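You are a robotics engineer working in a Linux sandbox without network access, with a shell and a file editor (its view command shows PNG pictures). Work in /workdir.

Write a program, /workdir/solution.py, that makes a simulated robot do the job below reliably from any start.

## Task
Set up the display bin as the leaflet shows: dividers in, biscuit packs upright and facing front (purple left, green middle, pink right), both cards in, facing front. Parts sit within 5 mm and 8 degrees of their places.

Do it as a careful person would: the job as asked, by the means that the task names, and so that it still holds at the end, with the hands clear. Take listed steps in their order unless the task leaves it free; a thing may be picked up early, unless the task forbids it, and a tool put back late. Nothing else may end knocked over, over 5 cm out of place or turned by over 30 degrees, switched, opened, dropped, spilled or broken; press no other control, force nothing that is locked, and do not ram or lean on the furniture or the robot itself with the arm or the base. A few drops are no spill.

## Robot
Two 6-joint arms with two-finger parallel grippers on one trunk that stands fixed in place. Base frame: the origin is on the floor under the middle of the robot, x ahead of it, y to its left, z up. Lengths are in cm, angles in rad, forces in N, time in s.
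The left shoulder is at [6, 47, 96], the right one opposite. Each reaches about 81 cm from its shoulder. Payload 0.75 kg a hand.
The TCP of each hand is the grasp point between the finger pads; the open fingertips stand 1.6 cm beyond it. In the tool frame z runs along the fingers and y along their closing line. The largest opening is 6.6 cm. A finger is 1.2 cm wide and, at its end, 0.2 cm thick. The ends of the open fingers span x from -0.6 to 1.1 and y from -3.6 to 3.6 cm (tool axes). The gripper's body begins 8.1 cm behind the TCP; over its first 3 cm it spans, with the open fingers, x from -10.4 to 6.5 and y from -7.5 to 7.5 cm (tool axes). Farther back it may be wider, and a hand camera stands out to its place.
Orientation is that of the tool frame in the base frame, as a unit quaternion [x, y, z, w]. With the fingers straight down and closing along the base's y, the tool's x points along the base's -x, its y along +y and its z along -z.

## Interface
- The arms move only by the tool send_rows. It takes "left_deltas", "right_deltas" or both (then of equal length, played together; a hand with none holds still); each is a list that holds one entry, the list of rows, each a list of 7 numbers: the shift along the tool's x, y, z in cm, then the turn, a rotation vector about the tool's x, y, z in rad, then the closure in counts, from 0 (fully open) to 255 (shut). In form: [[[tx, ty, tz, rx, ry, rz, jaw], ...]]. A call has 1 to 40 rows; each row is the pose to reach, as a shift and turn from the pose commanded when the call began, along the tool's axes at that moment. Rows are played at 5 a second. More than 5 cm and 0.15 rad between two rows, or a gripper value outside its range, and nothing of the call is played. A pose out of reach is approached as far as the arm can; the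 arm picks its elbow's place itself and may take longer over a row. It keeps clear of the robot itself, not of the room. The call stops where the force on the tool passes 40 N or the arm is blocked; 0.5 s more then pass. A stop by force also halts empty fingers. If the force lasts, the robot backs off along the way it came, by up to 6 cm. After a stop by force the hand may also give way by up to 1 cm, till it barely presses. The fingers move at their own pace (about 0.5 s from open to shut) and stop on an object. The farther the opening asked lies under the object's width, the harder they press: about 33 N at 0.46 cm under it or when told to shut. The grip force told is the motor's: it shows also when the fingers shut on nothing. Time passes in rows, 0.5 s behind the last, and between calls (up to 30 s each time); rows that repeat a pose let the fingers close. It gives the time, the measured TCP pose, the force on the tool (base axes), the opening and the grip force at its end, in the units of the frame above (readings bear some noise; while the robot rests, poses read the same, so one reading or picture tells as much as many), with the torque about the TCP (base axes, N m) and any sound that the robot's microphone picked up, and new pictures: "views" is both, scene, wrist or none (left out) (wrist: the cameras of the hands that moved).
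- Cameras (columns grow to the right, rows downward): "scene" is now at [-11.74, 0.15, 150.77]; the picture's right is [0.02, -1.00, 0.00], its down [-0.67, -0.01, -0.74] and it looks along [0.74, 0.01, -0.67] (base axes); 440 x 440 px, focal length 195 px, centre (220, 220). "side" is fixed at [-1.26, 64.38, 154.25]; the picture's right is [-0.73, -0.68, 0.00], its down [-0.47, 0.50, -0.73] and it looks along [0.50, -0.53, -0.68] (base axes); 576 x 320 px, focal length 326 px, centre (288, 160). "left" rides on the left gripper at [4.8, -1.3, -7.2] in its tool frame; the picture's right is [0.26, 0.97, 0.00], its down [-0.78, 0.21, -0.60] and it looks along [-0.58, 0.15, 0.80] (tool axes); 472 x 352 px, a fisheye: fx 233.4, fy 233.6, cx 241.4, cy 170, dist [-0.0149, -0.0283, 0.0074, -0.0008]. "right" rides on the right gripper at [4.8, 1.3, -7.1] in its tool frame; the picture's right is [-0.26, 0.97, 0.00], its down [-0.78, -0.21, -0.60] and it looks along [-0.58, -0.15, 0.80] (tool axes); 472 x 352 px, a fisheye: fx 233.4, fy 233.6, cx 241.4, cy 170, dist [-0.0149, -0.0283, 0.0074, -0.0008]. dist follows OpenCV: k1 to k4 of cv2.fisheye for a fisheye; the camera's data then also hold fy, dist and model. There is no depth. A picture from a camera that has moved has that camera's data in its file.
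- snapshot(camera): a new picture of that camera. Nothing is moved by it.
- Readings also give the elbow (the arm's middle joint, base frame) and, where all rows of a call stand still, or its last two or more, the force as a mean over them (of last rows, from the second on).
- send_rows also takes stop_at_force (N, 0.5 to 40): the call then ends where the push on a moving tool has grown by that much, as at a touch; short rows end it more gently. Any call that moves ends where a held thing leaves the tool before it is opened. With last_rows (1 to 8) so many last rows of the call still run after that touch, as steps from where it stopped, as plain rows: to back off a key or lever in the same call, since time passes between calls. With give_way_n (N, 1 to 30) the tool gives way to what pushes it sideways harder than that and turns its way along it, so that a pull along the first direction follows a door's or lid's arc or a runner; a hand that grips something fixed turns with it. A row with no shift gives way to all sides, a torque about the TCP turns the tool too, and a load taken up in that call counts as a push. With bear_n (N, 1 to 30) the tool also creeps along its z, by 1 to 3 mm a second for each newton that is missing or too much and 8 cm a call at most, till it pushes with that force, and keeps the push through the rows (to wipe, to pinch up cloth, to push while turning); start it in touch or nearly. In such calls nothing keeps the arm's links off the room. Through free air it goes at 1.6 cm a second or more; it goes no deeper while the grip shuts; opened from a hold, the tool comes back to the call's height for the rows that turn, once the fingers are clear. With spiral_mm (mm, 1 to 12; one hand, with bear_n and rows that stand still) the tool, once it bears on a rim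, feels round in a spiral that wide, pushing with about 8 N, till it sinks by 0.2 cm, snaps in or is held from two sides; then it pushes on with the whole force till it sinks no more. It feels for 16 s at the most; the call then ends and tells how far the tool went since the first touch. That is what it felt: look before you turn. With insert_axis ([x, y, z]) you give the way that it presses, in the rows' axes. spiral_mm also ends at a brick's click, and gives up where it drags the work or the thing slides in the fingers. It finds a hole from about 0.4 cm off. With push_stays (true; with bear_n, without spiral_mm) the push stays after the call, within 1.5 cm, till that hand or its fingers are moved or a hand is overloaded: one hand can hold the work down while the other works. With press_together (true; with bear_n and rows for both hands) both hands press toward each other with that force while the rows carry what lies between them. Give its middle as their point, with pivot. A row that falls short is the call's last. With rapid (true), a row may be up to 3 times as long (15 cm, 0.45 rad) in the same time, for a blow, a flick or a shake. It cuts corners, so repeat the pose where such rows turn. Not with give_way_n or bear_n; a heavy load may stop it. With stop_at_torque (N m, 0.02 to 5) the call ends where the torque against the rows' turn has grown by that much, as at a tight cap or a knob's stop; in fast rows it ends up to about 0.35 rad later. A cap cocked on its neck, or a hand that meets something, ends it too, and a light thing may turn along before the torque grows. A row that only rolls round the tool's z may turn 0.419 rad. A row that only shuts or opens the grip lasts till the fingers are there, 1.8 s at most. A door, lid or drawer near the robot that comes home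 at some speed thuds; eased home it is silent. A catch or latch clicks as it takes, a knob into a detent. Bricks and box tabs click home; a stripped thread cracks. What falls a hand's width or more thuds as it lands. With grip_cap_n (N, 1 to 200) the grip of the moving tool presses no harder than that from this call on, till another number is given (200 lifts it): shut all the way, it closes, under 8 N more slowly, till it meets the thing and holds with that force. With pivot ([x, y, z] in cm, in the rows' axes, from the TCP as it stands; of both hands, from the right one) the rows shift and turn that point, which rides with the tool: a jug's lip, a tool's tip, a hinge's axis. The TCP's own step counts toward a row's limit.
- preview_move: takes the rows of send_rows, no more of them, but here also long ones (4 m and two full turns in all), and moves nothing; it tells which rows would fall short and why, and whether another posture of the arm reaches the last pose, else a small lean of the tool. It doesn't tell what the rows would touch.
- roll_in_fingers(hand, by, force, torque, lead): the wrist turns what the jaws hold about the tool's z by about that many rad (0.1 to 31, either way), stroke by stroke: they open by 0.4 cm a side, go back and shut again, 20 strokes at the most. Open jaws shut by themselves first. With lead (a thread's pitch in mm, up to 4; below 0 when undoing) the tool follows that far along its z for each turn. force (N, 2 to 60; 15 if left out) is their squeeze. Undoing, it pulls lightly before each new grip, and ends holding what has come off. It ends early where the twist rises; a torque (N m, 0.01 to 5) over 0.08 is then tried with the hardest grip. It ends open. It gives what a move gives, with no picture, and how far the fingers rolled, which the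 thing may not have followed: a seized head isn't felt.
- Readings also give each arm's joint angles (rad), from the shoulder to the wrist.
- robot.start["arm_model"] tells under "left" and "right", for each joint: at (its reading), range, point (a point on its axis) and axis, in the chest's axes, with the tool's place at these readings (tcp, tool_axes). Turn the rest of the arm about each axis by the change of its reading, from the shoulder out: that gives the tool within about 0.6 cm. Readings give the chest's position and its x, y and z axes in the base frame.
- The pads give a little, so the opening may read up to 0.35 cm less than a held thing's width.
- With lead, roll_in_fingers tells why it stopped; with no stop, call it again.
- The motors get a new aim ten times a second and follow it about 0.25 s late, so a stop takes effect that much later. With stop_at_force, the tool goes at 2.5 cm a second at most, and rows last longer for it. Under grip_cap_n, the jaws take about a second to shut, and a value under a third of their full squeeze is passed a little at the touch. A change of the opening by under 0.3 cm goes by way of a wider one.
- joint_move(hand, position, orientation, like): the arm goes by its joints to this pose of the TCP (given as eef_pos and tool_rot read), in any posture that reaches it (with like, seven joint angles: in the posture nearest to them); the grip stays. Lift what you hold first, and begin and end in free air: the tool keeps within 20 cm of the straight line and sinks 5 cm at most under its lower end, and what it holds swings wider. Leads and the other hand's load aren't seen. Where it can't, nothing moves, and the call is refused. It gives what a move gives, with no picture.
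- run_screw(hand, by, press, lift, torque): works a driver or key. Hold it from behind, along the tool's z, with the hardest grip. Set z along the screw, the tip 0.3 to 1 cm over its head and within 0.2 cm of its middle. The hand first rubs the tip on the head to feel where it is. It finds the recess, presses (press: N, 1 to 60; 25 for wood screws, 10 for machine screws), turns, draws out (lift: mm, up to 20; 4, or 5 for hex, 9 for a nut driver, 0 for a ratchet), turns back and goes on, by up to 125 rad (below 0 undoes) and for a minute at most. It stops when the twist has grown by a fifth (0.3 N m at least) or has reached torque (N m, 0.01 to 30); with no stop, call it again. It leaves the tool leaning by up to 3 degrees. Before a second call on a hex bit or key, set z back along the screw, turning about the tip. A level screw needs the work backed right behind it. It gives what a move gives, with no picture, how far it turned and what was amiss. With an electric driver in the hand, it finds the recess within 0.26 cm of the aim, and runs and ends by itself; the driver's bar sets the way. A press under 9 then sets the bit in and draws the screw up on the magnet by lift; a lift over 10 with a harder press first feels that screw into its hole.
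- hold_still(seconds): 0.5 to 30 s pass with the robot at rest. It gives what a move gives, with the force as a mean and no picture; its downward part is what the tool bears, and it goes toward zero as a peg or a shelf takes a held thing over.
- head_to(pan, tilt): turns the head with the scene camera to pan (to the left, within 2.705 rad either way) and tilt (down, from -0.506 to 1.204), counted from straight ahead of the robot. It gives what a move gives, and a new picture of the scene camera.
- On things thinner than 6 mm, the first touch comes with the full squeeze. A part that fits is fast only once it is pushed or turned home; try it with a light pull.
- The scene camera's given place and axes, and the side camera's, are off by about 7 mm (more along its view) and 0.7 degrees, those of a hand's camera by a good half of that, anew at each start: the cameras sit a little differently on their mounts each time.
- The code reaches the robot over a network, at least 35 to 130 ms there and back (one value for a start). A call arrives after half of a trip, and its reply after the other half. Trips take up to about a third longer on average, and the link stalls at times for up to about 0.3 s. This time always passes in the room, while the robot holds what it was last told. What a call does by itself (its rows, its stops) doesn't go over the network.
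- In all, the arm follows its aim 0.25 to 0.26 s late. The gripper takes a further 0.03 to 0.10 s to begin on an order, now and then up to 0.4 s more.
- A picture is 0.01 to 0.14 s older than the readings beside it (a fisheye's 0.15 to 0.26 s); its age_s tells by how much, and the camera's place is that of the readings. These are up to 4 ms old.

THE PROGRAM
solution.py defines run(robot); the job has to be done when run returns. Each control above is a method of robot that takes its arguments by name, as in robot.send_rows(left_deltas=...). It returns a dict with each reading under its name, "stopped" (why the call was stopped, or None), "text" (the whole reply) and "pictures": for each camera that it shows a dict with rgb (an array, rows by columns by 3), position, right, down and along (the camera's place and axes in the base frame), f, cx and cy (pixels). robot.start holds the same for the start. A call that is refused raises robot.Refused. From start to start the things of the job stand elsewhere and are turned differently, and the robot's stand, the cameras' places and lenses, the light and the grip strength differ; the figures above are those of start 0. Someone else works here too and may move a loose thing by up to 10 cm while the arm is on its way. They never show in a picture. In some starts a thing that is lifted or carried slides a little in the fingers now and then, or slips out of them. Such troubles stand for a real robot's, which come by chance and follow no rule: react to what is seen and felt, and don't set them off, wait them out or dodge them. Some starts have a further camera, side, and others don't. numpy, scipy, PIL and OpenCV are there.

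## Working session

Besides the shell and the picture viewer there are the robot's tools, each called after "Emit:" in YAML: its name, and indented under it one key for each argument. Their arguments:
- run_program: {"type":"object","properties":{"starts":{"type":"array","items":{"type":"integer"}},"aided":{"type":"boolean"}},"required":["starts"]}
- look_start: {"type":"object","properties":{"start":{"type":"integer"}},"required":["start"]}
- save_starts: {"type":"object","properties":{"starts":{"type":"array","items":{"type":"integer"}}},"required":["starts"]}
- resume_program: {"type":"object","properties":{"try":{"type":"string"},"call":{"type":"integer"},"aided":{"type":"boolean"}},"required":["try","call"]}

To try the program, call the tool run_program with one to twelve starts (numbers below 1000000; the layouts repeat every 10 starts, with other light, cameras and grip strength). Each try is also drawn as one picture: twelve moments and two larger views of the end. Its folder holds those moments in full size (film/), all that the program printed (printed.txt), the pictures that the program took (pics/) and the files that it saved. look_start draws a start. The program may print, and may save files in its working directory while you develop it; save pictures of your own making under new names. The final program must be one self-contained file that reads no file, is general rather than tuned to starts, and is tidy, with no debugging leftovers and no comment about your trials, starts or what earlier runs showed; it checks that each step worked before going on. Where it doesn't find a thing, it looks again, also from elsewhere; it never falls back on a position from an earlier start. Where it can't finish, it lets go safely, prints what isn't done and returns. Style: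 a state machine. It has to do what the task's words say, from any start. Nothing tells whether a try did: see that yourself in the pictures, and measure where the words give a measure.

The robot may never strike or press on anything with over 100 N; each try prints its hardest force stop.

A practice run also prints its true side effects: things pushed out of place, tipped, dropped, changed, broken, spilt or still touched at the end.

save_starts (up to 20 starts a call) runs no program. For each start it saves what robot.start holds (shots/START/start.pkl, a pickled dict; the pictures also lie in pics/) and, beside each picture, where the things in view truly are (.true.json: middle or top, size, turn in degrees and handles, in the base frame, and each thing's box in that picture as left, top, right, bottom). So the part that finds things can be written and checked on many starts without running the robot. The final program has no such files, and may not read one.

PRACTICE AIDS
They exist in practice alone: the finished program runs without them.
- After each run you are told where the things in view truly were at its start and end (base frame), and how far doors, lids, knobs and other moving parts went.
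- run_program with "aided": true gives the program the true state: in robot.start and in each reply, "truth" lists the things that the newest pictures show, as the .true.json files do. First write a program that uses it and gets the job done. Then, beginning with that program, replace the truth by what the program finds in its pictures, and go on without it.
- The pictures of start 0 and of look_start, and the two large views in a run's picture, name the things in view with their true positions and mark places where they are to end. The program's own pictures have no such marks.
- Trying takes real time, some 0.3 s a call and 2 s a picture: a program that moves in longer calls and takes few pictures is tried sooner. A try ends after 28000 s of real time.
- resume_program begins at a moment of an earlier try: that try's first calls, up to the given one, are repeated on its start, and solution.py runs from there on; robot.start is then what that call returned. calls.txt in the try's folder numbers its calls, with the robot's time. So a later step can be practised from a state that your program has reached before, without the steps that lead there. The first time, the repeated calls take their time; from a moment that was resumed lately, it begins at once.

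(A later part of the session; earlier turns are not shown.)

View /workdir/v/a.png

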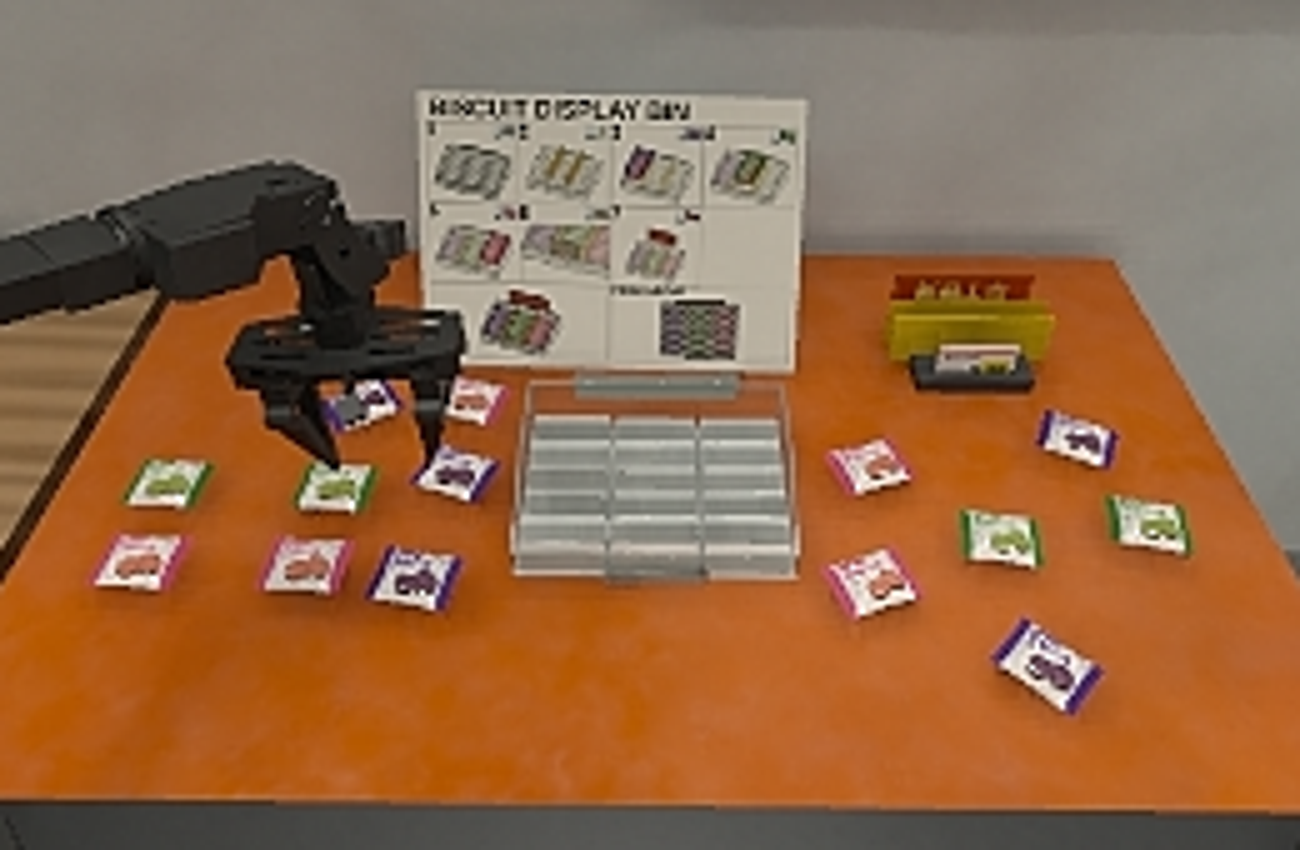

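View /workdir/v/b.png

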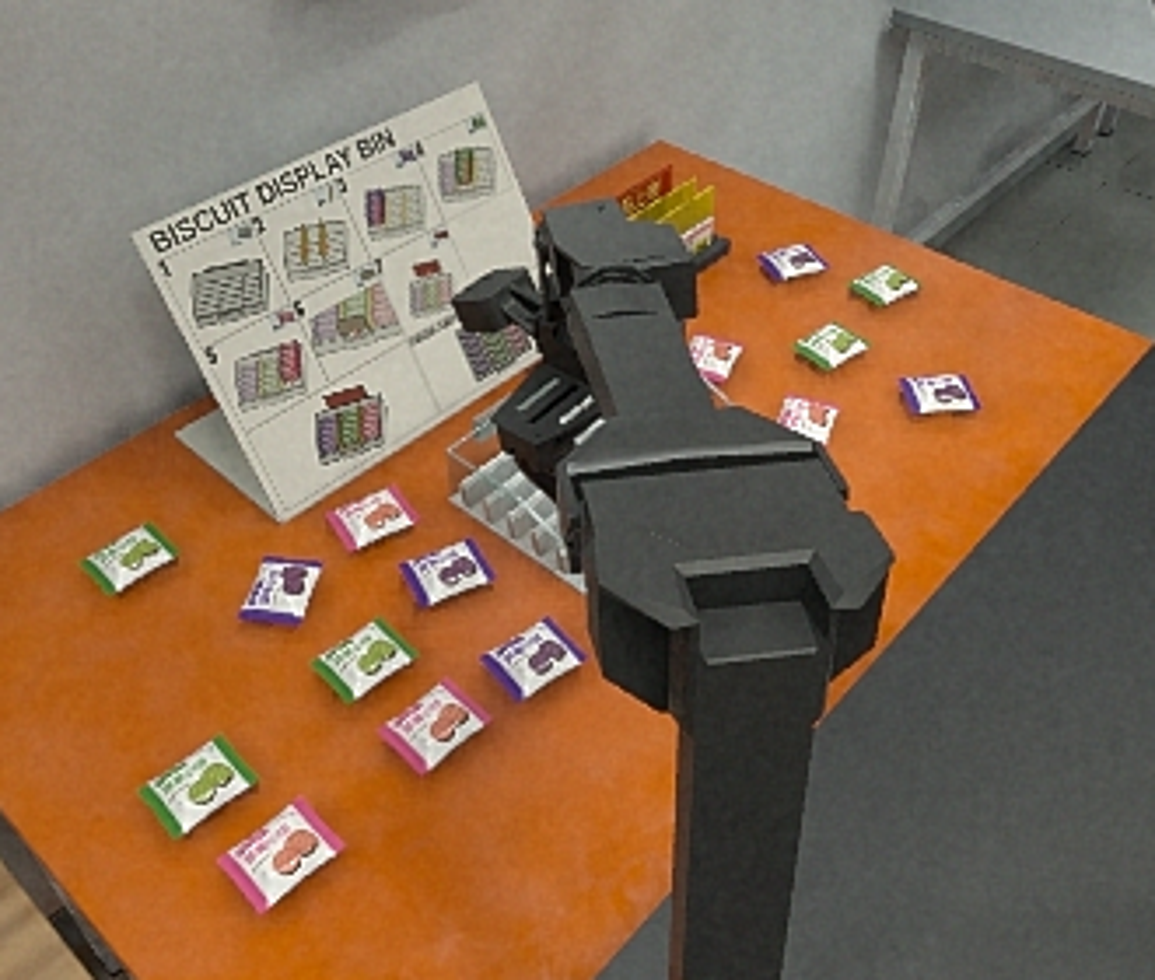

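```bash
cd /workdir; cat > base_explore.py <<'E'
import numpy as np, pickle, os
from scipy.spatial.transform import Rotation as Rot
def Rq(q): return Rot.from_quat(q).as_matrix()
def Rv(v): return Rot.from_rotvec(v).as_matrix()
def rv(R): return Rot.from_matrix(R).as_rotvec()
DOWN=np.diag([-1.,1,-1])
def Rz(d): return Rv([0,0,np.radians(d)])
def Ry(d): return Rv([0,np.radians(d),0])
def Rx(d): return Rv([np.radians(d),0,0])
class X:
    def __init__(s,robot):
        s.r=robot; s.last=dict(robot.start); s.log=[]
        s.cmd={h:(np.array(s.last[h+'_eef_pos'],float),Rq(s.last[h+'_tool_rot'])) for h in('left','right')}
        s.jaw={'left':0,'right':0}
    def rec(s,o,tag=''):
        s.last.update(o); s.log.append((tag,{k:v for k,v in o.items()},{h:(c[0].copy(),c[1].copy()) for h,c in s.cmd.items()}))
        return o
    def pose(s,h): return np.array(s.last[h+'_eef_pos'],float),Rq(s.last[h+'_tool_rot'])
    def go(s,h,p,R,jaw=None,step=3.0,rstep=0.12,hold=2,views='none',tag='',**kw):
        p0,R0=s.cmd[h]; p=np.array(p,float)
        if jaw is None: jaw=s.jaw[h]
        d=R0.T@(p-p0); w=rv(R0.T@R)
        n=int(max(1,np.ceil(np.linalg.norm(d)/step),np.ceil(np.linalg.norm(w)/rstep)))
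        rows=[list(d*(i+1)/n)+list(w*(i+1)/n)+[jaw] for i in range(n)]
        rows+= [rows[-1]]*hold
        rows=[[float(x) for x in r] for r in rows]
        o=s.r.send_rows(**{h+'_deltas':[rows]},views=views,**kw)
        s.cmd[h]=(p,R); s.jaw[h]=jaw
        s.rec(o,tag)
        pm,Rm=s.pose(h)
        print(tag,h,'t',o['time'],'cmd',p.round(2),'err',(pm-p).round(2),np.degrees(rv(Rm@R.T)).round(1),'F',o.get(h+'_wrist_force'),'w',o.get(h+'_width'),o['stopped'])
        return o
    def save(s,name='log.pkl'): pickle.dump((dict(s.r.start),s.log),open(name,'wb'))
E
cat base_explore.py > solution.py; cat >> solution.py <<'E'
def run(robot):
    x=X(robot)
    print(os.getcwd(), os.listdir('.'))
    x.go('left',[36,35,105],DOWN)
    o=x.go('right',[40,-30,105],DOWN,views='both',tag='a')
    print(o['text']); print(o.keys())
    # leaflet
    x.go('right',[58,-6,100],Ry(-30)@DOWN,views='wrist',tag='leaf1')
    x.go('right',[66,-8,98],Ry(-30)@DOWN,views='wrist',tag='leaf2')
    x.go('right',[66,2,98],Ry(-30)@DOWN,views='wrist',tag='leaf3')
    x.go('right',[66,10,98],Ry(-30)@DOWN,views='wrist',tag='leaf4')
    x.go('right',[48,0,92],DOWN,views='wrist',tag='bin1')
    x.go('right',[48,0,86],DOWN,views='wrist',tag='bin2')
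    x.go('right',[54,0,87],DOWN,views='wrist',tag='bin3')
    x.go('right',[40,0,82],Ry(-15)@DOWN,views='wrist',tag='bin4')
    x.go('right',[40,-10,90],DOWN,tag='')
    x.go('right',[52,-12,86],Rz(90)@DOWN,views='wrist',tag='bin5')
    x.go('right',[64,-35,88],DOWN,views='wrist',tag='rack1')
    x.go('right',[62,-35,82],Ry(-15)@DOWN,views='wrist',tag='rack2')
    x.go('right',[46.8,-33,82],DOWN,views='wrist',tag='pack')
    x.go('right',[40,-40,100],DOWN,views='both',tag='end')
    x.save()
E
```

```text
(no output)
```

Emit:
run_program:
  starts: [0]
  aided: true

```text
start 0: the program ran to its end; ended at 34 s after 16 calls; force stops 0; side effects: none; picture: runs/003_start0/film.png
truly, at the start (base frame, cm): bin divider middle [72.4, -35.4, 77.6], turned -90.0 degrees; bin divider middle [75.4, -35.4, 77.6], turned -90.0 degrees; price ticket middle [69.2, -35.5, 77.0], turned -90.0 degrees; header card middle [78.4, -35.4, 78.2], turned -90.0 degrees; blueberry biscuit pack middle [59.7, -44.3, 75.0], turned -117.0 degrees; blueberry biscuit pack middle [41.5, 21.9, 75.0], turned -100.0 degrees; blueberry biscuit pack middle [63.7, 31.8, 75.0], turned -56.0 degrees; blueberry biscuit pack middle [33.4, -33.4, 75.0], turned -134.0 degrees; blueberry biscuit pack middle [54.2, 20.1, 75.0], turned -110.0 degrees; matcha biscuit pack middle [46.8, -32.9, 75.0], turned -99.0 degrees; matcha biscuit pack middle [52.2, 31.8, 75.0], turned -94.0 degrees; matcha biscuit pack middle [48.6, -47.6, 75.0], turned -101.0 degrees; matcha biscuit pack middle [52.5, 48.5, 75.0], turned -94.0 degrees; matcha biscuit pack middle [77.4, 39.0, 75.0], turned -92.0 degrees; strawberry biscuit pack middle [42.9, 32.2, 75.0], turned -93.0 degrees; strawberry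 biscuit pack middle [41.6, -19.9, 75.0], turned -70.0 degrees
truly, at the end (base frame, cm): bin divider middle [72.4, -35.4, 77.6], turned -90.0 degrees; bin divider middle [75.4, -35.4, 77.6], turned -90.0 degrees; price ticket middle [69.2, -35.5, 77.0], turned -90.0 degrees; header card middle [78.4, -35.4, 78.2], turned -90.0 degrees; blueberry biscuit pack middle [59.7, -44.3, 75.0], turned -117.0 degrees; blueberry biscuit pack middle [41.5, 21.9, 75.0], turned -100.0 degrees; blueberry biscuit pack middle [63.7, 31.8, 75.0], turned -56.0 degrees; blueberry biscuit pack middle [33.4, -33.4, 75.0], turned -134.0 degrees; blueberry biscuit pack middle [54.2, 20.1, 75.0], turned -110.0 degrees; matcha biscuit pack middle [46.8, -32.9, 75.0], turned -99.0 degrees; matcha biscuit pack middle [52.2, 31.8, 75.0], turned -94.0 degrees; matcha biscuit pack middle [48.6, -47.6, 75.0], turned -101.0 degrees; matcha biscuit pack middle [52.5, 48.5, 75.0], turned -94.0 degrees; matcha biscuit pack middle [77.4, 39.0, 75.0], turned -92.0 degrees; strawberry biscuit pack middle [42.9, 32.2, 75.0], turned -93.0 degrees; strawberry biscuit pack middle [41.6, -19.9, 75.0], turned -70.0 degrees
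.6, -2.3]
right_mean force: [-3.54, -1.21, -1.9]
right_ft_torque: [0.08, -0.02, 0.02]
right_width: 6.59
right_gripper_force: 0.1
right_joint angles: [0.468, 0.068, 0.0, 1.534, -0.012, 1.553, 0.466]
right_elbow: [13.11, -43.41, 125.49]
right joints allow a turn about the tool's z of: [2.443, -3.491]
chest position: [-0.0, -0.02, 96.0]
chest axes: [[1.0, 0.0, 0.0], [0.0, 1.0, 0.0], [0.0, 0.0, 1.0]]
head pan, tilt: [0.017, 0.735]
dict_keys(['stopped', 'text', 'time', 'left_eef_pos', 'left_tool_rot', 'left_wrist_force', 'left_mean force', 'left_ft_torque', 'left_width', 'left_gripper_force', 'left_joint angles', 'left_elbow', 'right_eef_pos', 'right_tool_rot', 'right_wrist_force', 'right_mean force', 'right_ft_torque', 'right_width', 'right_gripper_force', 'right_joint angles', 'right_elbow', "right joints allow a turn about the tool's z of", 'chest position', 'chest axes', 'head pan, tilt', 'truth', 'pictures'])
leaf1 right t 8.6 cmd [ 58.  -6. 100.] err [-1.74 -2.69 -0.48] [-1.4  3.5 -0. ] F [-1.4, -1.1, -0.2] w 6.59 None
leaf2 right t 9.4 cmd [66. -8. 98.] err [-9.68 -0.65  1.4 ] [-1.4  3.4  0.1] F [-1.8, -1.5, 0.3] w 6.59 None
leaf3 right t 10.2 cmd [66.  2. 98.] err [ -9.58 -10.7    1.45] [-1.4  3.3  0.1] F [-1.6, -1.7, -0.4] w 6.59 None
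leaf4 right t 11.0 cmd [66. 10. 98.] err [ -9.61 -18.72   1.35] [-1.5  3.4 -0.1] F [-1.1, -1.3, 0.6] w 6.59 None
bin1 right t 13.7 cmd [48.  0. 92.] err [ -9.86 -18.68   1.89] [-1.7  3.4  0.1] F [4.5, 3.7, 0.1] w 6.59 None
bin2 right t 15.1 cmd [48.  0. 86.] err [-10.02 -18.77   3.06] [-0.9  2.4  0.1] F [0.4, 0.0, 1.5] w 6.59 None
bin3 right t 16.7 cmd [54.  0. 87.] err [-10.36 -18.91   2.21] [-1.1  3.1 -0.1] F [-3.6, -2.6, -1.1] w 6.59 None
bin4 right t 18.7 cmd [40.  0. 82.] err [-10.38 -19.03   2.47] [-1.7  3.2 -0.1] F [3.4, 3.8, -1.7] w 6.59 None
 right t 20.7 cmd [ 40. -10.  90.] err [-10.2  -19.01   2.48] [-1.7  3.6  0.1] F [0.1, 0.3, -2.4] w 6.59 None
bin5 right t 24.5 cmd [ 52. -12.  86.] err [-10.56 -18.82   2.6 ] [-1.1  3.   0.1] F [-3.5, -1.2, 0.1] w 6.59 None
rack1 right t 28.2 cmd [ 64. -35.  88.] err [-10.35 -18.63   2.23] [-0.3  3.2  0.2] F [-4.2, 0.2, -0.7] w 6.59 None
rack2 right t 29.8 cmd [ 62. -35.  82.] err [-10.58 -18.64   1.64] [-0.5  4.4  0.2] F [5.8, -0.3, -1.1] w 6.59 None
pack right t 32.0 cmd [ 46.8 -33.   82. ] err [-10.4  -18.74   2.95] [-0.3  3.2  0. ] F [4.1, 0.1, -1.3] w 6.59 None
end right t 34.4 cmd [ 40. -40. 100.] err [ -9.54 -18.37   2.87] [0.3 3.6 0.1] F [0.3, 0.0, -2.4] w 6.59 None
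```

```bash
cd /workdir; ls runs/003_start0 runs/003_start0/pics runs/003_start0/film; cat runs/003_start0/calls.txt; head -30 runs/003_start0/printed.txt; python3 -c "
import pickle
st,log=pickle.load(open('runs/003_start0/log.pkl','rb'))
print(log[2][1]['text'])
print(log[3][1]['text'])
print(log[1][1]['truth'])
"
```

```text
runs/003_start0:
calls.txt
film
film.png
log.pkl
pics
printed.txt
solution.py

runs/003_start0/film:
00_0s.png
01_6s.png
02_6s.png
03_11s.png
04_17s.png
05_17s.png
06_24s.png
07_24s.png
08_30s.png
09_34s.png
10_34s.png
11_34s.png

runs/003_start0/pics:
000_left.json
000_left.png
000_right.json
000_right.png
000_scene.json
000_scene.png
000_side.json
000_side.png
002_right.json
002_right.png
002_scene.json
002_scene.png
003_right.json
003_right.png
004_right.json
004_right.png
005_right.json
005_right.png
006_right.json
006_right.png
008_right.json
008_right.png
009_right.json
009_right.png
010_right.json
010_right.png
012_right.json
012_right.png
014_right.json
014_right.png
016_right.json
016_right.png
017_right.json
017_right.png
019_right.json
019_right.png
020_right.json
020_right.png
020_scene.json
020_scene.png
1 2.2 s send_rows
2 6.0 s send_rows
3 8.6 s send_rows
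4 9.4 s send_rows
5 10.2 s send_rows
6 11.0 s send_rows
7 13.7 s send_rows
8 15.1 s send_rows
9 16.7 s send_rows
10 18.7 s send_rows
11 20.7 s send_rows
12 24.5 s send_rows
13 28.2 s send_rows
14 29.8 s send_rows
15 32.0 s send_rows
16 34.4 s send_rows
/workdir/runs/003_start0 ['.link', 'solution.py', 'printed.txt', 'pics']
 left t 2.2 cmd [ 36.  35. 105.] err [ 0.21 -0.2  -0.18] [-0.1  0.3  0.2] F [4.2, -1.1, 1.3] w 6.59 None
a right t 6.0 cmd [ 40. -30. 105.] err [-0.28 -0.21 -0.38] [-1.   0.5  0.1] F [-3.4, -1.6, -2.3] w 6.59 None
time: 6.0
left_eef_pos: [36.16, 34.82, 104.8]
left_tool_rot: [-0.002, 1.0, -0.001, -0.004]
left_wrist_force: [3.7, -0.5, 0.6]
left_mean force: [3.2, -1.32, 0.48]
left_ft_torque: [-0.02, -0.1, 0.06]
left_width: 6.59
left_gripper_force: 0.0
left_joint angles: [0.38, -0.106, 0.0, 1.735, 0.005, 1.522, 0.384]
left_elbow: [8.49, 45.99, 126.51]
right_eef_pos: [39.72, -30.21, 104.62]
right_tool_rot: [-0.001, 1.0, -0.009, -0.004]
right_wrist_force: [-3.4, -1.6, -2.3]
right_mean force: [-3.54, -1.21, -1.9]
right_ft_torque: [0.08, -0.02, 0.02]
right_width: 6.59
right_gripper_force: 0.1
right_joint angles: [0.468, 0.068, 0.0, 1.534, -0.012, 1.553, 0.466]
right_elbow: [13.11, -43.41, 125.49]
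right joints allow a turn about the tool's z of: [2.443, -3.491]
chest position: [-0.0, -0.02, 96.0]
chest axes: [[1.0, 0.0, 0.0], [0.0, 1.0, 0.0], [0.0, 0.0, 1.0]]
head pan, tilt: [0.017, 0.735]
dict_keys(['stopped', 'text', 'time', 'left_eef_pos', 'left_tool_rot', 'left_wrist_force', 'left_mean force', 'left_ft_torque', 'left_width', 'left_gripper_force', 'left_joint angles', 'left_elbow', 'right_eef_pos', 'right_tool_rot', 'right_wrist_force', 'right_mean force', 'right_ft_torque', 'right_width', 'right_gripper_force', 'right_joint angles', 'right_elbow', "right joints allow a turn about the tool's z of", 'chest position', 'chest axes', 'head pan, tilt', 'truth', 'pictures'])
leaf1 right t 8.6 cmd [ 58.  -6. 100.] err [-1.74 -2.69 -0.48] [-1.4  3.5 -0. ] F [-1.4, -1.1, -0.2] w 6.59 None
leaf2 right t 9.4 cmd [66. -8. 98.] err [-9.68 -0.65  1.4 ] [-1.4  3.4  0.1] F [-1.8, -1.5, 0.3] w 6.59 None
leaf3 right t 10.2 cmd [66.  2. 98.] err [ -9.58 -10.7    1.45] [-1.4  3.3  0.1] F [-1.6, -1.7, -0.4] w 6.59 None
time: 8.6
left_eef_pos: [36.14, 34.82, 104.76]
left_tool_rot: [-0.002, 1.0, -0.001, -0.004]
left_wrist_force: [2.3, -1.6, 0.5]
left_ft_torque: [0.02, -0.08, 0.02]
left_width: 6.59
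left_gripper_force: 0.0
left_joint angles: [0.38, -0.106, 0.0, 1.735, 0.005, 1.522, 0.384]
left_elbow: [8.49, 45.99, 126.51]
right_eef_pos: [56.26, -8.69, 99.52]
right_tool_rot: [-0.003, 0.973, -0.012, 0.229]
right_wrist_force: [-1.4, -1.1, -0.2]
right_ft_torque: [0.07, -0.09, 0.02]
right_width: 6.59
right_gripper_force: 0.0
right_joint angles: [0.754, 0.991, 0.0, 0.243, -0.326, 1.574, 0.691]
right_elbow: [26.71, -27.59, 107.48]
right hand out of reach, approached as far as the arm can: row 10 (row 10: the arm is stretched; short by 0.3 cm and 0.0 rad)
right joints allow a turn about the tool's z of: [2.269, -3.665]
chest position: [-0.0, -0.02, 96.0]
chest axes: [[1.0, 0.0, 0.0], [0.0, 1.0, 0.0], [0.0, 0.0, 1.0]]
head pan, tilt: [0.017, 0.735]
time: 9.4
left_eef_pos: [36.12, 34.83, 104.76]
left_tool_rot: [-0.002, 1.0, -0.001, -0.005]
left_wrist_force: [2.9, -1.1, 0.6]
left_ft_torque: [-0.03, -0.11, 0.01]
left_width: 6.59
left_gripper_force: 0.0
left_joint angles: [0.38, -0.108, 0.0, 1.735, 0.005, 1.524, 0.384]
left_elbow: [8.49, 45.99, 126.51]
right_eef_pos: [56.32, -8.65, 99.4]
right_tool_rot: [-0.004, 0.973, -0.012, 0.23]
right_wrist_force: [-1.8, -1.5, 0.3]
right_ft_torque: [0.06, -0.05, 0.05]
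right_width: 6.59
right_gripper_force: 0.1
right_joint angles: [0.754, 1.002, 0.0, 0.225, -0.328, 1.58, 0.686]
right_elbow: [26.8, -27.51, 107.21]
right hand out of reach, approached as far as the arm can: row 1 (row 1: the arm is stretched; short by 2.6 cm and 0.0 rad)
right joints allow a turn about the tool's z of: [2.269, -3.665]
chest position: [-0.0, -0.02, 96.0]
chest axes: [[1.0, 0.0, 0.0], [0.0, 1.0, 0.0], [0.0, 0.0, 1.0]]
head pan, tilt: [0.017, 0.735]
[{'name': 'bin divider', 'centre': [72.4, -35.4, 77.6], 'size': [17.8, 0.3, 6.2], 'yaw': -90.0, 'tilt': 3, 'foot_top_z': [74.5, 80.7]}, {'name': 'bin divider', 'centre': [75.4, -35.4, 77.6], 'size': [17.8, 0.3, 6.2], 'yaw': -90.0, 'tilt': 3, 'foot_top_z': [74.5, 80.7]}, {'name': 'price ticket', 'centre': [69.2, -35.5, 77.0], 'size': [8.5, 0.3, 5.0], 'yaw': -90.0, 'tilt': 0, 'foot_top_z': [74.5, 79.5]}, {'name': 'header card', 'centre': [78.4, -35.4, 78.2], 'size': [16.0, 0.3, 7.5], 'yaw': -90.0, 'tilt': 3, 'foot_top_z': [74.5, 82.0]}, {'name': 'blueberry biscuit pack', 'centre': [59.7, -44.3, 75.0], 'size': [7.6, 5.8, 2.1], 'yaw': -117.0, 'tilt': 0, 'foot_top_z': [74.0, 76.1]}, {'name': 'blueberry biscuit pack', 'centre': [41.5, 21.9, 75.0], 'size': [7.6, 5.8, 2.1], 'yaw': -100.0, 'tilt': 0, 'foot_top_z': [74.0, 76.1]}, {'name': 'blueberry biscuit pack', 'centre': [63.7, 31.8, 75.0], 'size': [7.6, 5.8, 2.1], 'yaw': -56.0, 'tilt': 0, 'foot_top_z': [74.0, 76.1]}, {'name': 'blueberry biscuit pack', 'centre': [33.4, -33.4, 75.0], 'size': [7.6, 5.8, 2.1], 'yaw': -134.0, 'tilt': 0, 'foot_top_z': [74.0, 76.1]}, {'name': 'blueberry biscuit pack', 'centre': [54.2, 20.1, 75.0], 'size': [7.6, 5.8, 2.1], 'yaw': -110.0, 'tilt': 0, 'foot_top_z': [74.0, 76.1]}, {'name': 'matcha biscuit pack', 'centre': [46.8, -32.9, 75.0], 'size':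 [7.6, 5.8, 2.1], 'yaw': -99.0, 'tilt': 0, 'foot_top_z': [74.0, 76.1]}, {'name': 'matcha biscuit pack', 'centre': [52.2, 31.8, 75.0], 'size': [7.6, 5.8, 2.1], 'yaw': -94.0, 'tilt': 0, 'foot_top_z': [74.0, 76.1]}, {'name': 'matcha biscuit pack', 'centre': [48.6, -47.6, 75.0], 'size': [7.6, 5.8, 2.1], 'yaw': -101.0, 'tilt': 0, 'foot_top_z': [74.0, 76.1]}, {'name': 'matcha biscuit pack', 'centre': [52.5, 48.5, 75.0], 'size': [7.6, 5.8, 2.1], 'yaw': -94.0, 'tilt': 0, 'foot_top_z': [74.0, 76.1]}, {'name': 'matcha biscuit pack', 'centre': [77.4, 39.0, 75.0], 'size': [7.6, 5.8, 2.1], 'yaw': -92.0, 'tilt': 0, 'foot_top_z': [74.0, 76.1]}, {'name': 'strawberry biscuit pack', 'centre': [42.9, 32.2, 75.0], 'size': [7.6, 5.8, 2.1], 'yaw': -93.0, 'tilt': 0, 'foot_top_z': [74.0, 76.1]}, {'name': 'strawberry biscuit pack', 'centre': [41.6, -19.9, 75.0], 'size': [7.6, 5.8, 2.1], 'yaw': -70.0, 'tilt': 0, 'foot_top_z': [74.0, 76.1]}]
```

View /workdir/runs/003_start0/film.png

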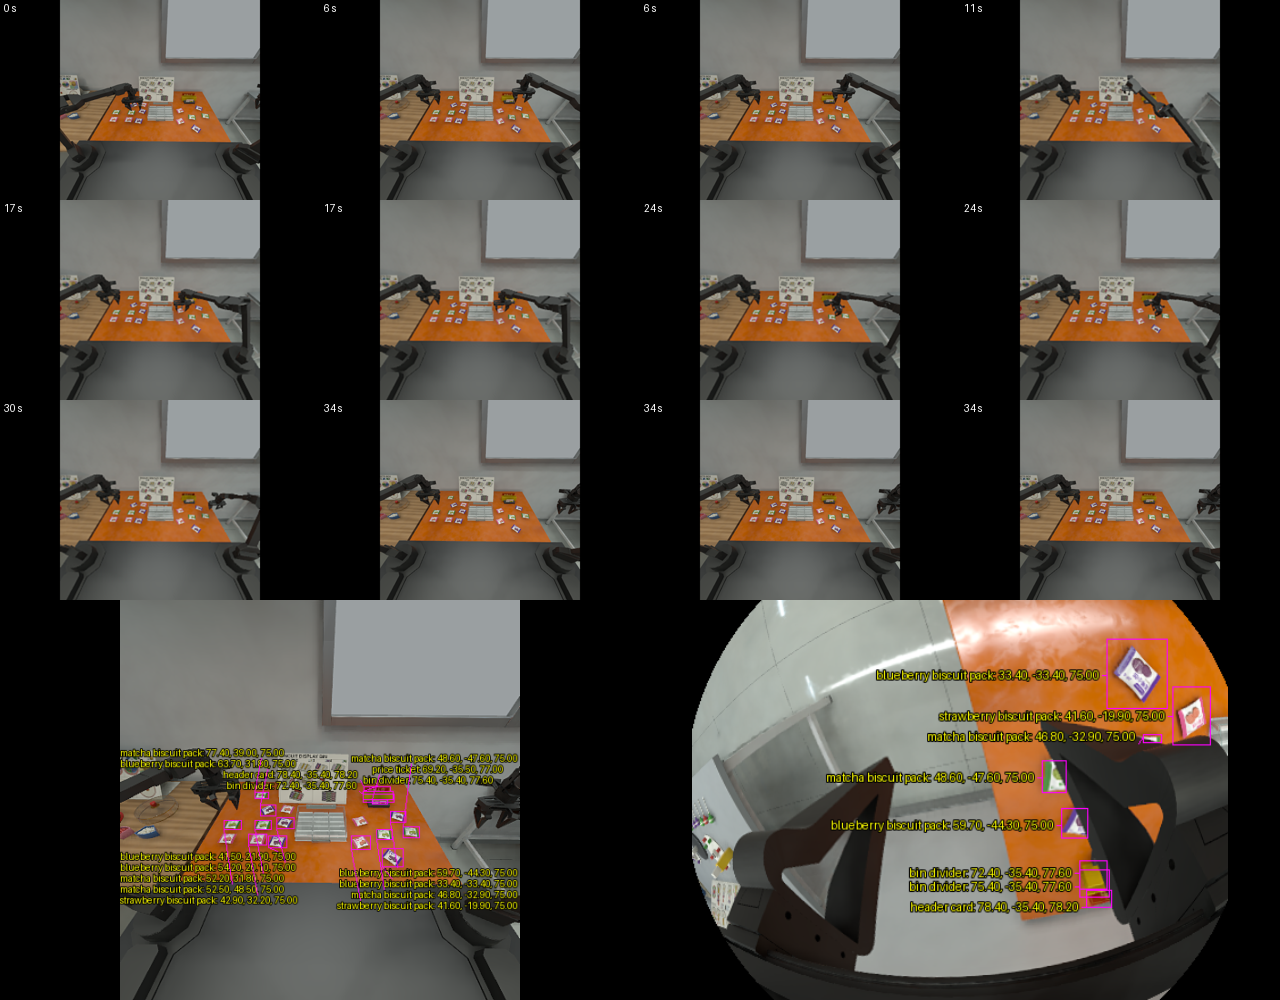

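```bash
cd /workdir; cat > mont.py <<'E'
import sys
from PIL import Image, ImageDraw
def mont(files,dst,cols=2,s=1.5,rot=False):
    ims=[]
    for f in files:
        im=Image.open(f).convert('RGB') if isinstance(f,str) else Image.fromarray(f)
        if rot: im=im.rotate(180)
        im=im.resize((int(im.width*s),int(im.height*s)),Image.BICUBIC)
        if isinstance(f,str): ImageDraw.Draw(im).text((3,3),f.split('/')[-1],fill=(255,255,0))
        ims.append(im)
    w=max(i.width for i in ims);h=max(i.height for i in ims)
    rows=(len(ims)+cols-1)//cols
    M=Image.new('RGB',(w*cols,h*rows))
    for k,i in enumerate(ims): M.paste(i,((k%cols)*w,(k//cols)*h))
    M.save(dst)
if __name__=='__main__':
    mont(sys.argv[5:],sys.argv[1],int(sys.argv[2]),float(sys.argv[3]),sys.argv[4]=='r')
E
P=runs/003_start0/pics; python3 mont.py v/a.png 2 1.6 r $P/003_right.png $P/010_right.png $P/014_right.png $P/017_right.png
```

```text
(no output)
```

View /workdir/v/a.png

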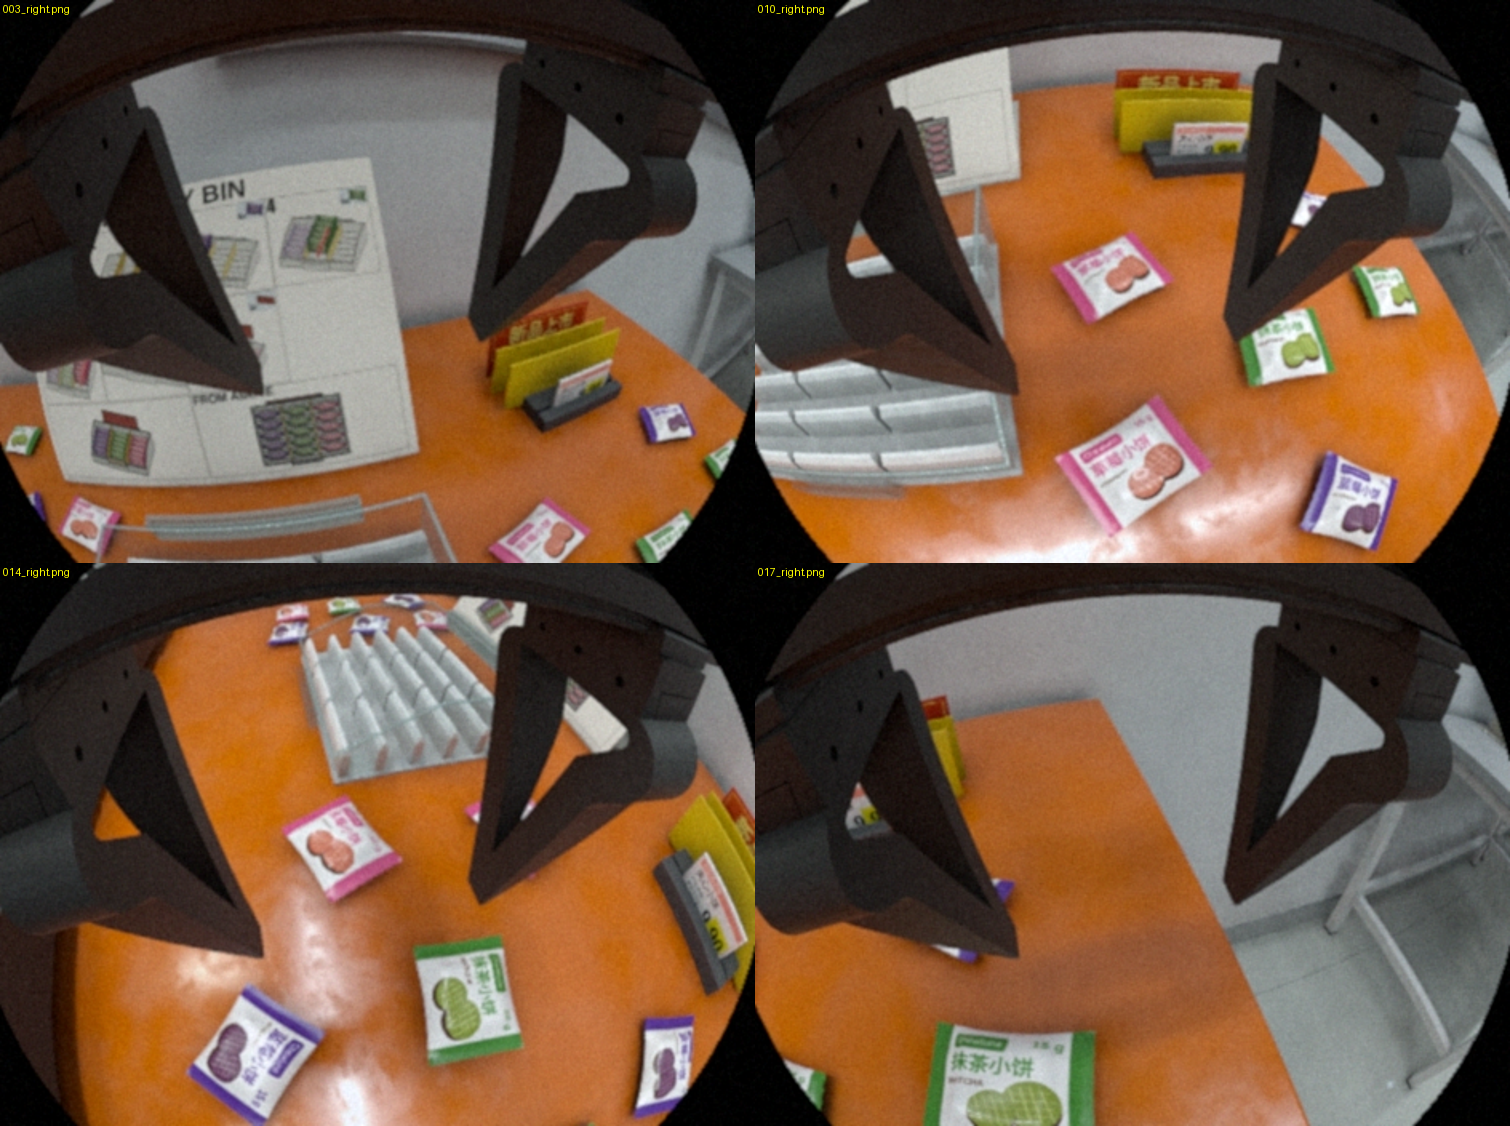

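```bash
cd /workdir; python3 - <<'E'
import pickle, numpy as np
from PIL import Image
from mont import mont
for s in range(10):
    d=pickle.load(open(f'shots/{s}/start.pkl','rb'))
    print(s,d['left_eef_pos'],d['right_eef_pos'],d['chest position'],d['chest axes'][0],d['head pan, tilt'],list(d['pictures']),d['pictures']['scene']['position'],d['pictures']['scene']['f'])
d=pickle.load(open('shots/0/start.pkl','rb'))
m=d['arm_model']['left']; P=np.array(m['point']); 
print([np.linalg.norm(P[i+1]-P[i]).round(2) for i in range(6)],np.linalg.norm(P[5]-m['tcp']),np.linalg.norm(P[5]-P[3]))
c=d['pictures']['scene']
def bp(u,v,z):
    r=c['along']+c['right']*(u-c['cx'])/c['f']+c['down']*(v-c['cy'])/c['f']
    return (c['position']+r*(z-c['position'][2])/r[2]).round(1)
for u,v,z in [(514,575,74),(798,577,74),(528,382,80),(786,382,80),(0,800,74),(1300,812,74),(1115,260,74),(470,370,74),(795,372,74)]:
    print(bp(90+u/5,150+v/5,z))
ims=[]
for s in range(10):
    d=pickle.load(open(f'shots/{s}/start.pkl','rb')); c=d['pictures']['scene']
    q=np.array([55,0,74])-c['position']; v=int(c['cy']+c['f']*(q@c['down'])/(q@c['along']))
    ims.append(c['rgb'][v-75:v+65,80:360])
mont(ims,'v/a.png',3,2.2)
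E
```

```text
0 [36.61, 19.99, 98.31] [33.16, -71.1, 105.39] [-0.0, -0.02, 96.0] [1.0, 0.0, 0.0] [0.017, 0.735] ['scene', 'right', 'left', 'side'] [-1.1740e+01  1.5000e-01  1.5077e+02] 195.1
1 [32.43, 14.03, 104.73] [31.43, -16.12, 107.24] [-0.0, 0.01, 96.02] [1.0, 0.0004, 0.0] [0.014, 0.906] ['scene', 'right', 'left', 'side'] [-1.2680e+01  1.1000e-01  1.4932e+02] 204.2
2 [31.1, 16.84, 104.89] [33.34, -70.59, 97.96] [-0.0, -0.02, 96.0] [1.0, 0.0, 0.0] [0.0, 0.656] ['scene', 'right', 'left', 'side'] [-11.4   -0.   151.49] 170.3
3 [32.86, 12.95, 98.52] [27.68, -8.21, 106.51] [-0.02, -0.02, 96.01] [1.0, 0.0, 0.0] [0.056, 0.866] ['scene', 'right', 'left', 'side'] [-12.45   0.46 149.65] 215.7
4 [37.61, 17.98, 101.17] [27.51, -8.39, 106.41] [-0.0, 0.01, 96.0] [1.0, 0.0004, 0.0] [0.054, 0.894] ['scene', 'right', 'left', 'side'] [-12.61   0.44 149.41] 172.4
5 [27.46, 8.95, 107.36] [34.73, -23.14, 101.37] [-0.0, 0.01, 95.98] [1.0, 0.0004, 0.0] [0.005, 0.939] ['scene', 'right', 'left', 'side'] [-1.2880e+01  4.0000e-02  1.4906e+02] 215.3
6 [32.24, 14.42, 100.31] [33.45, -11.17, 102.77] [0.0, -0.0, 96.0] [1.0, 0.0004, 0.0] [-0.021, 0.897] ['scene', 'right', 'left', 'side'] [-12.62  -0.18 149.39] 175.4
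7 [31.56, 15.81, 107.87] [27.43, -8.94, 106.96] [0.01, -0.01, 96.0] [1.0, 0.0, 0.0] [-0.014, 0.955] ['scene', 'right', 'left', 'side'] [-1.2990e+01 -1.1000e-01  1.4894e+02] 210.5
8 [32.95, 12.62, 98.97] [26.16, -12.11, 108.38] [0.0, -0.01, 96.01] [1.0, 0.0, 0.0] [0.045, 0.941] ['scene', 'right', 'left', 'side'] [-12.91   0.35 149.04] 171.1
9 [38.68, 15.46, 96.17] [36.03, -21.11, 102.22] [0.01, -0.01, 96.01] [1.0, 0.0, 0.0] [-0.065, 0.855] ['scene', 'right', 'left', 'side'] [-12.39  -0.53 149.74] 221.0
[np.float64(4.81), np.float64(0.0), np.float64(30.59), np.float64(20.0), np.float64(10.0), np.float64(10.47)] 19.97244351600475 30.00243156812461
[41.6 13.8 74. ]
[ 41.9 -12.8  74. ]
[61.4 14.1 80. ]
[ 61.9 -12.8  80. ]
[20.2 51.2 74. ]
[ 21.  -49.4  74. ]
[ 91.8 -58.9  74. ]
[69.5 22.2 74. ]
[ 69.8 -15.1  74. ]
```

View /workdir/v/a.png

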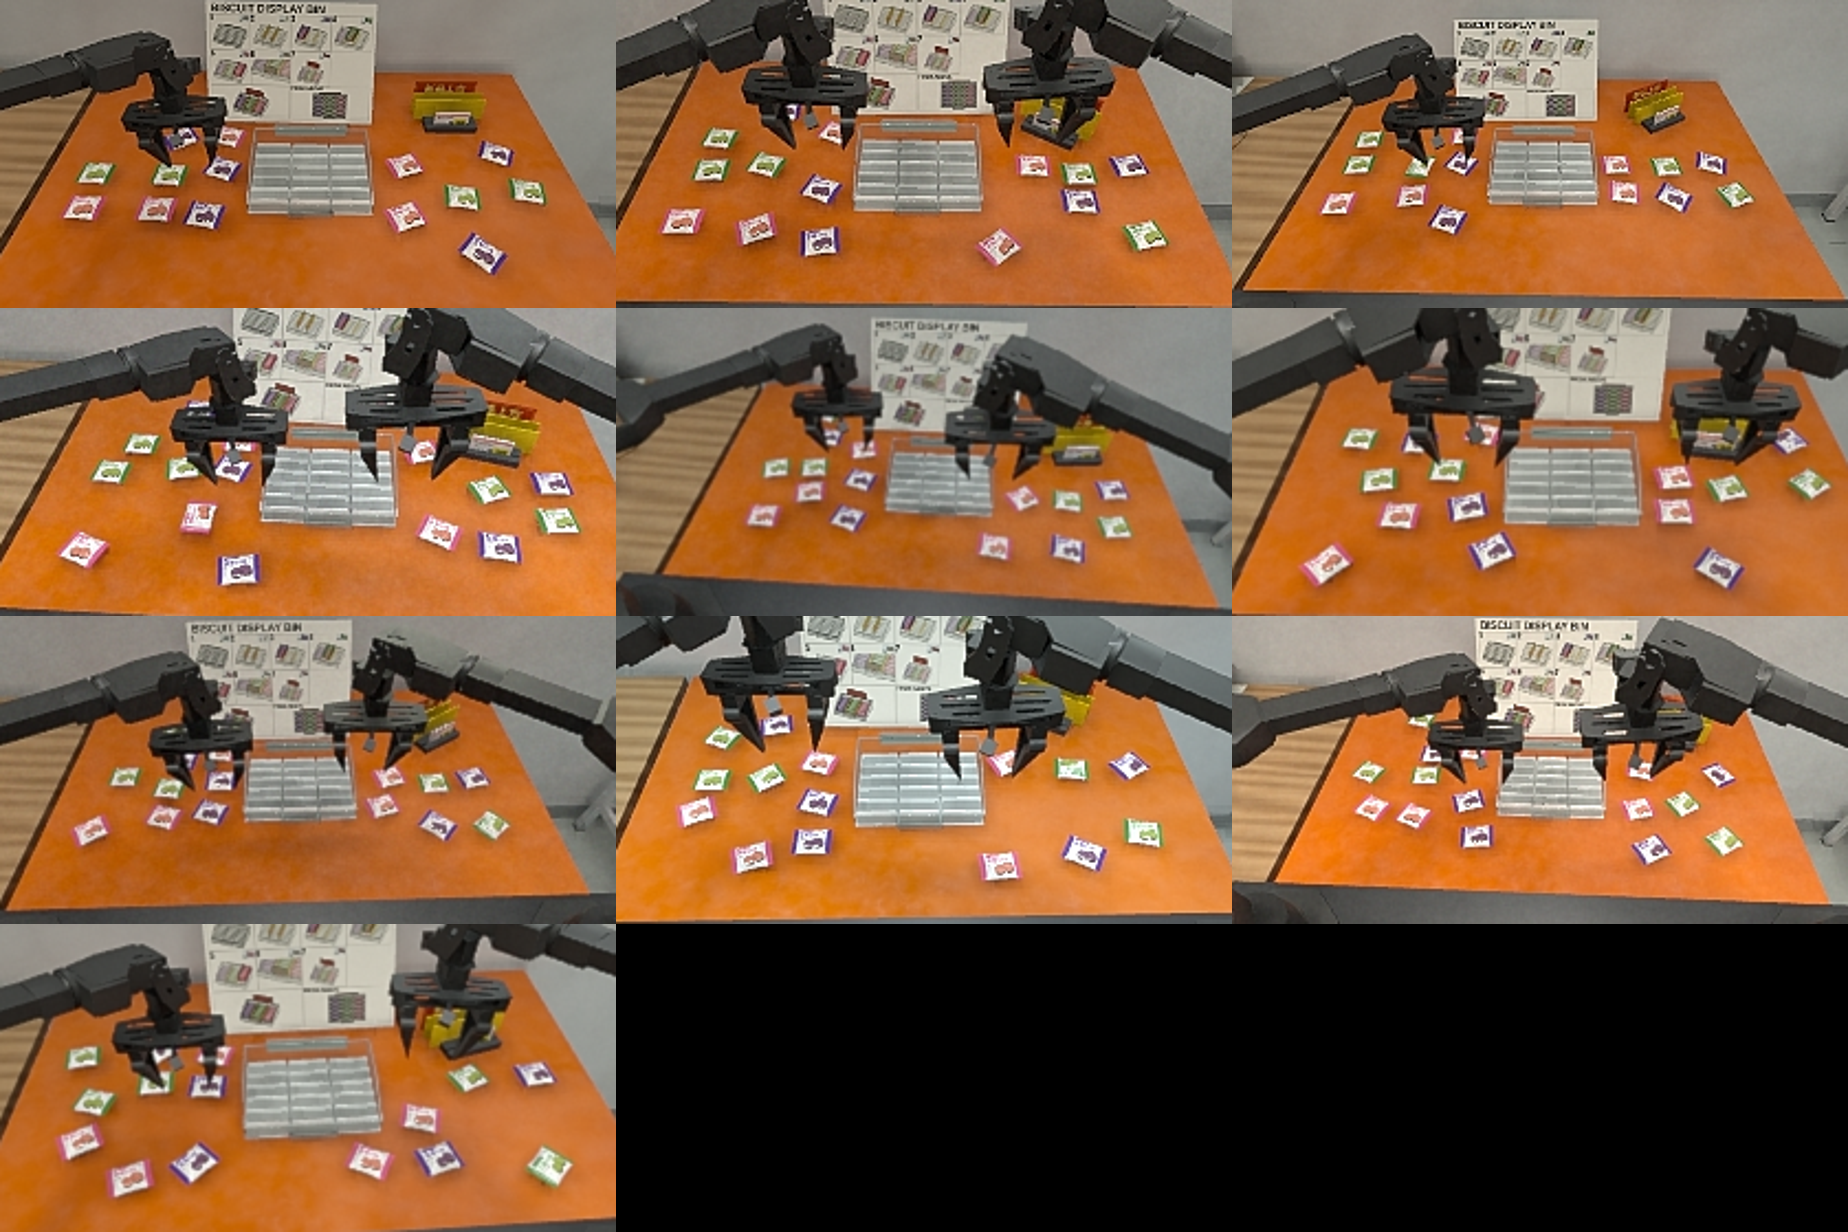

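```bash
cd /workdir; cat >> base_explore.py <<'E'
class Kin:
    def __init__(s,model,side):
        m=model[side]; s.side=side; s.sg=1 if side=='right' else -1
        s.S=np.array(m['point'][1])+[0,0,96.]
    def ik(s,p,R):
        W=np.asarray(p)-19.97*R[:,2]-s.S
        a=np.arctan2(W[1],W[0]); r=np.hypot(W[0],W[1]); D=np.linalg.norm(W)
        L1,L2=30.594,30.0
        c=(D*D-L1*L1-L2*L2)/(2*L1*L2)
        e=np.arccos(np.clip(c,-1,1))
        up=np.arctan2(r,W[2])-np.arctan2(L2*np.sin(e),L1+L2*np.cos(e))
        q2=up-np.arctan(.2); q4=e+np.arctan(.2)
        F=Rv([0,0,a])@Rv([0,q2+q4,0])
        M=F.T@R
        q6=np.arccos(np.clip(M[2,2],-1,1)); q5=np.arctan2(M[1,2],M[0,2]); q7=np.arctan2(M[2,1],-M[2,0])
        return np.array([s.sg*a,q2,0,q4,s.sg*q5,q6,s.sg*q7]),D
def frame(z,y):
    z=np.array(z,float); z/=np.linalg.norm(z); y=np.array(y,float); y=y-z*(y@z); y/=np.linalg.norm(y)
    return np.stack([np.cross(y,z),y,z],1)
def radial(h,p,tilt,roll=0):
    a=np.degrees(np.arctan2(p[1]-(47 if h=='left' else -47),p[0]-6))
    return Rz(a)@Ry(-tilt)@DOWN@Rz(roll)
E
python3 - <<'E'
exec(open('base_explore.py').read())
np.set_printoptions(precision=3,suppress=True)
st,log=pickle.load(open('runs/003_start0/log.pkl','rb'))
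K={h:Kin(st['arm_model'],h) for h in('left','right')}
for t,o,c in log[::2]:
    for h in K:
        q,D=K[h].ik(o[h+'_eef_pos'],Rq(o[h+'_tool_rot'])); print(t,h,q-o[h+'_joint angles'],round(D,2))
for h,p,R in [('right',[58,-8,98],radial('right',[58,-8,98],55)),('right',[62,-5,92],radial('right',[62,-5,92],60)),('left',[63,8,95],radial('left',[63,8,95],65)),
  ('right',[54,-3,85],radial('right',[54,-3],25)),('right',[62,-3,86],radial('right',[62,-3],45)),('right',[42,-4,82],Ry(-10)@DOWN),('right',[50,-12,82],Rz(90)@Ry(-25)@DOWN)]:
    print(K[h].ik(p,R))
E
```

```text
 left [-0.001 -0.003  0.     0.002 -0.001 -0.003  0.001] 43.55
 right [ 0.    -0.001  0.     0.002 -0.001 -0.     0.001] 47.16
leaf1 left [ 0.001 -0.003  0.     0.003 -0.    -0.003  0.001] 43.48
leaf1 right [-0.001 -0.005  0.     0.007 -0.001 -0.003  0.   ] 60.57
leaf3 left [ 0.    -0.001  0.     0.003  0.001 -0.003  0.   ] 43.49
leaf3 right [-0.    -0.007  0.     0.013 -0.001 -0.007  0.002] 60.58
bin1 left [ 0.001 -0.002  0.     0.003  0.001 -0.003  0.   ] 43.49
bin1 right [ 0.001 -0.002  0.     0.001  0.    -0.002  0.001] 47.59
bin3 left [ 0.001 -0.001  0.     0.002  0.001 -0.001  0.001] 43.51
bin3 right [ 0.    -0.002  0.     0.001 -0.     0.     0.001] 49.83
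 left [ 0.001 -0.002  0.     0.     0.001 -0.001  0.003] 43.5
 right [-0.    -0.     0.     0.002 -0.    -0.     0.001] 35.24
rack1 left [ 0.001 -0.001  0.     0.002  0.001 -0.     0.002] 43.48
rack1 right [ 0.    -0.001  0.     0.001  0.     0.    -0.   ] 51.2
pack left [ 0.001 -0.003  0.     0.003 -0.    -0.002  0.003] 43.45
pack right [-0.001 -0.001  0.     0.001  0.001 -0.001 -0.001] 33.07
(array([0.644, 0.524, 0.   , 1.37 , 0.   , 0.288, 0.   ]), np.float64(50.46798553099846))
(array([ 0.644,  0.761,  0.   ,  1.207, -0.   ,  0.127,  0.   ]), np.float64(53.044199269095074))
(array([ 0.6  ,  0.68 ,  0.   ,  1.307,  0.   ,  0.02 , -0.   ]), np.float64(51.50635425350305))
(array([ 0.742,  0.912,  0.   ,  0.878,  0.   ,  0.915, -0.   ]), np.float64(57.11846000312495))
(array([ 0.666,  0.971,  0.   ,  0.865, -0.   ,  0.52 ,  0.   ]), np.float64(57.24557139610635))
(array([ 0.923,  0.811,  0.   ,  1.123, -0.155,  1.107,  0.986]), np.float64(54.216764022293646))
(array([ 0.543,  0.747,  0.   ,  1.304,  0.475,  0.912, -1.288]), np.float64(51.55823668157459))
```

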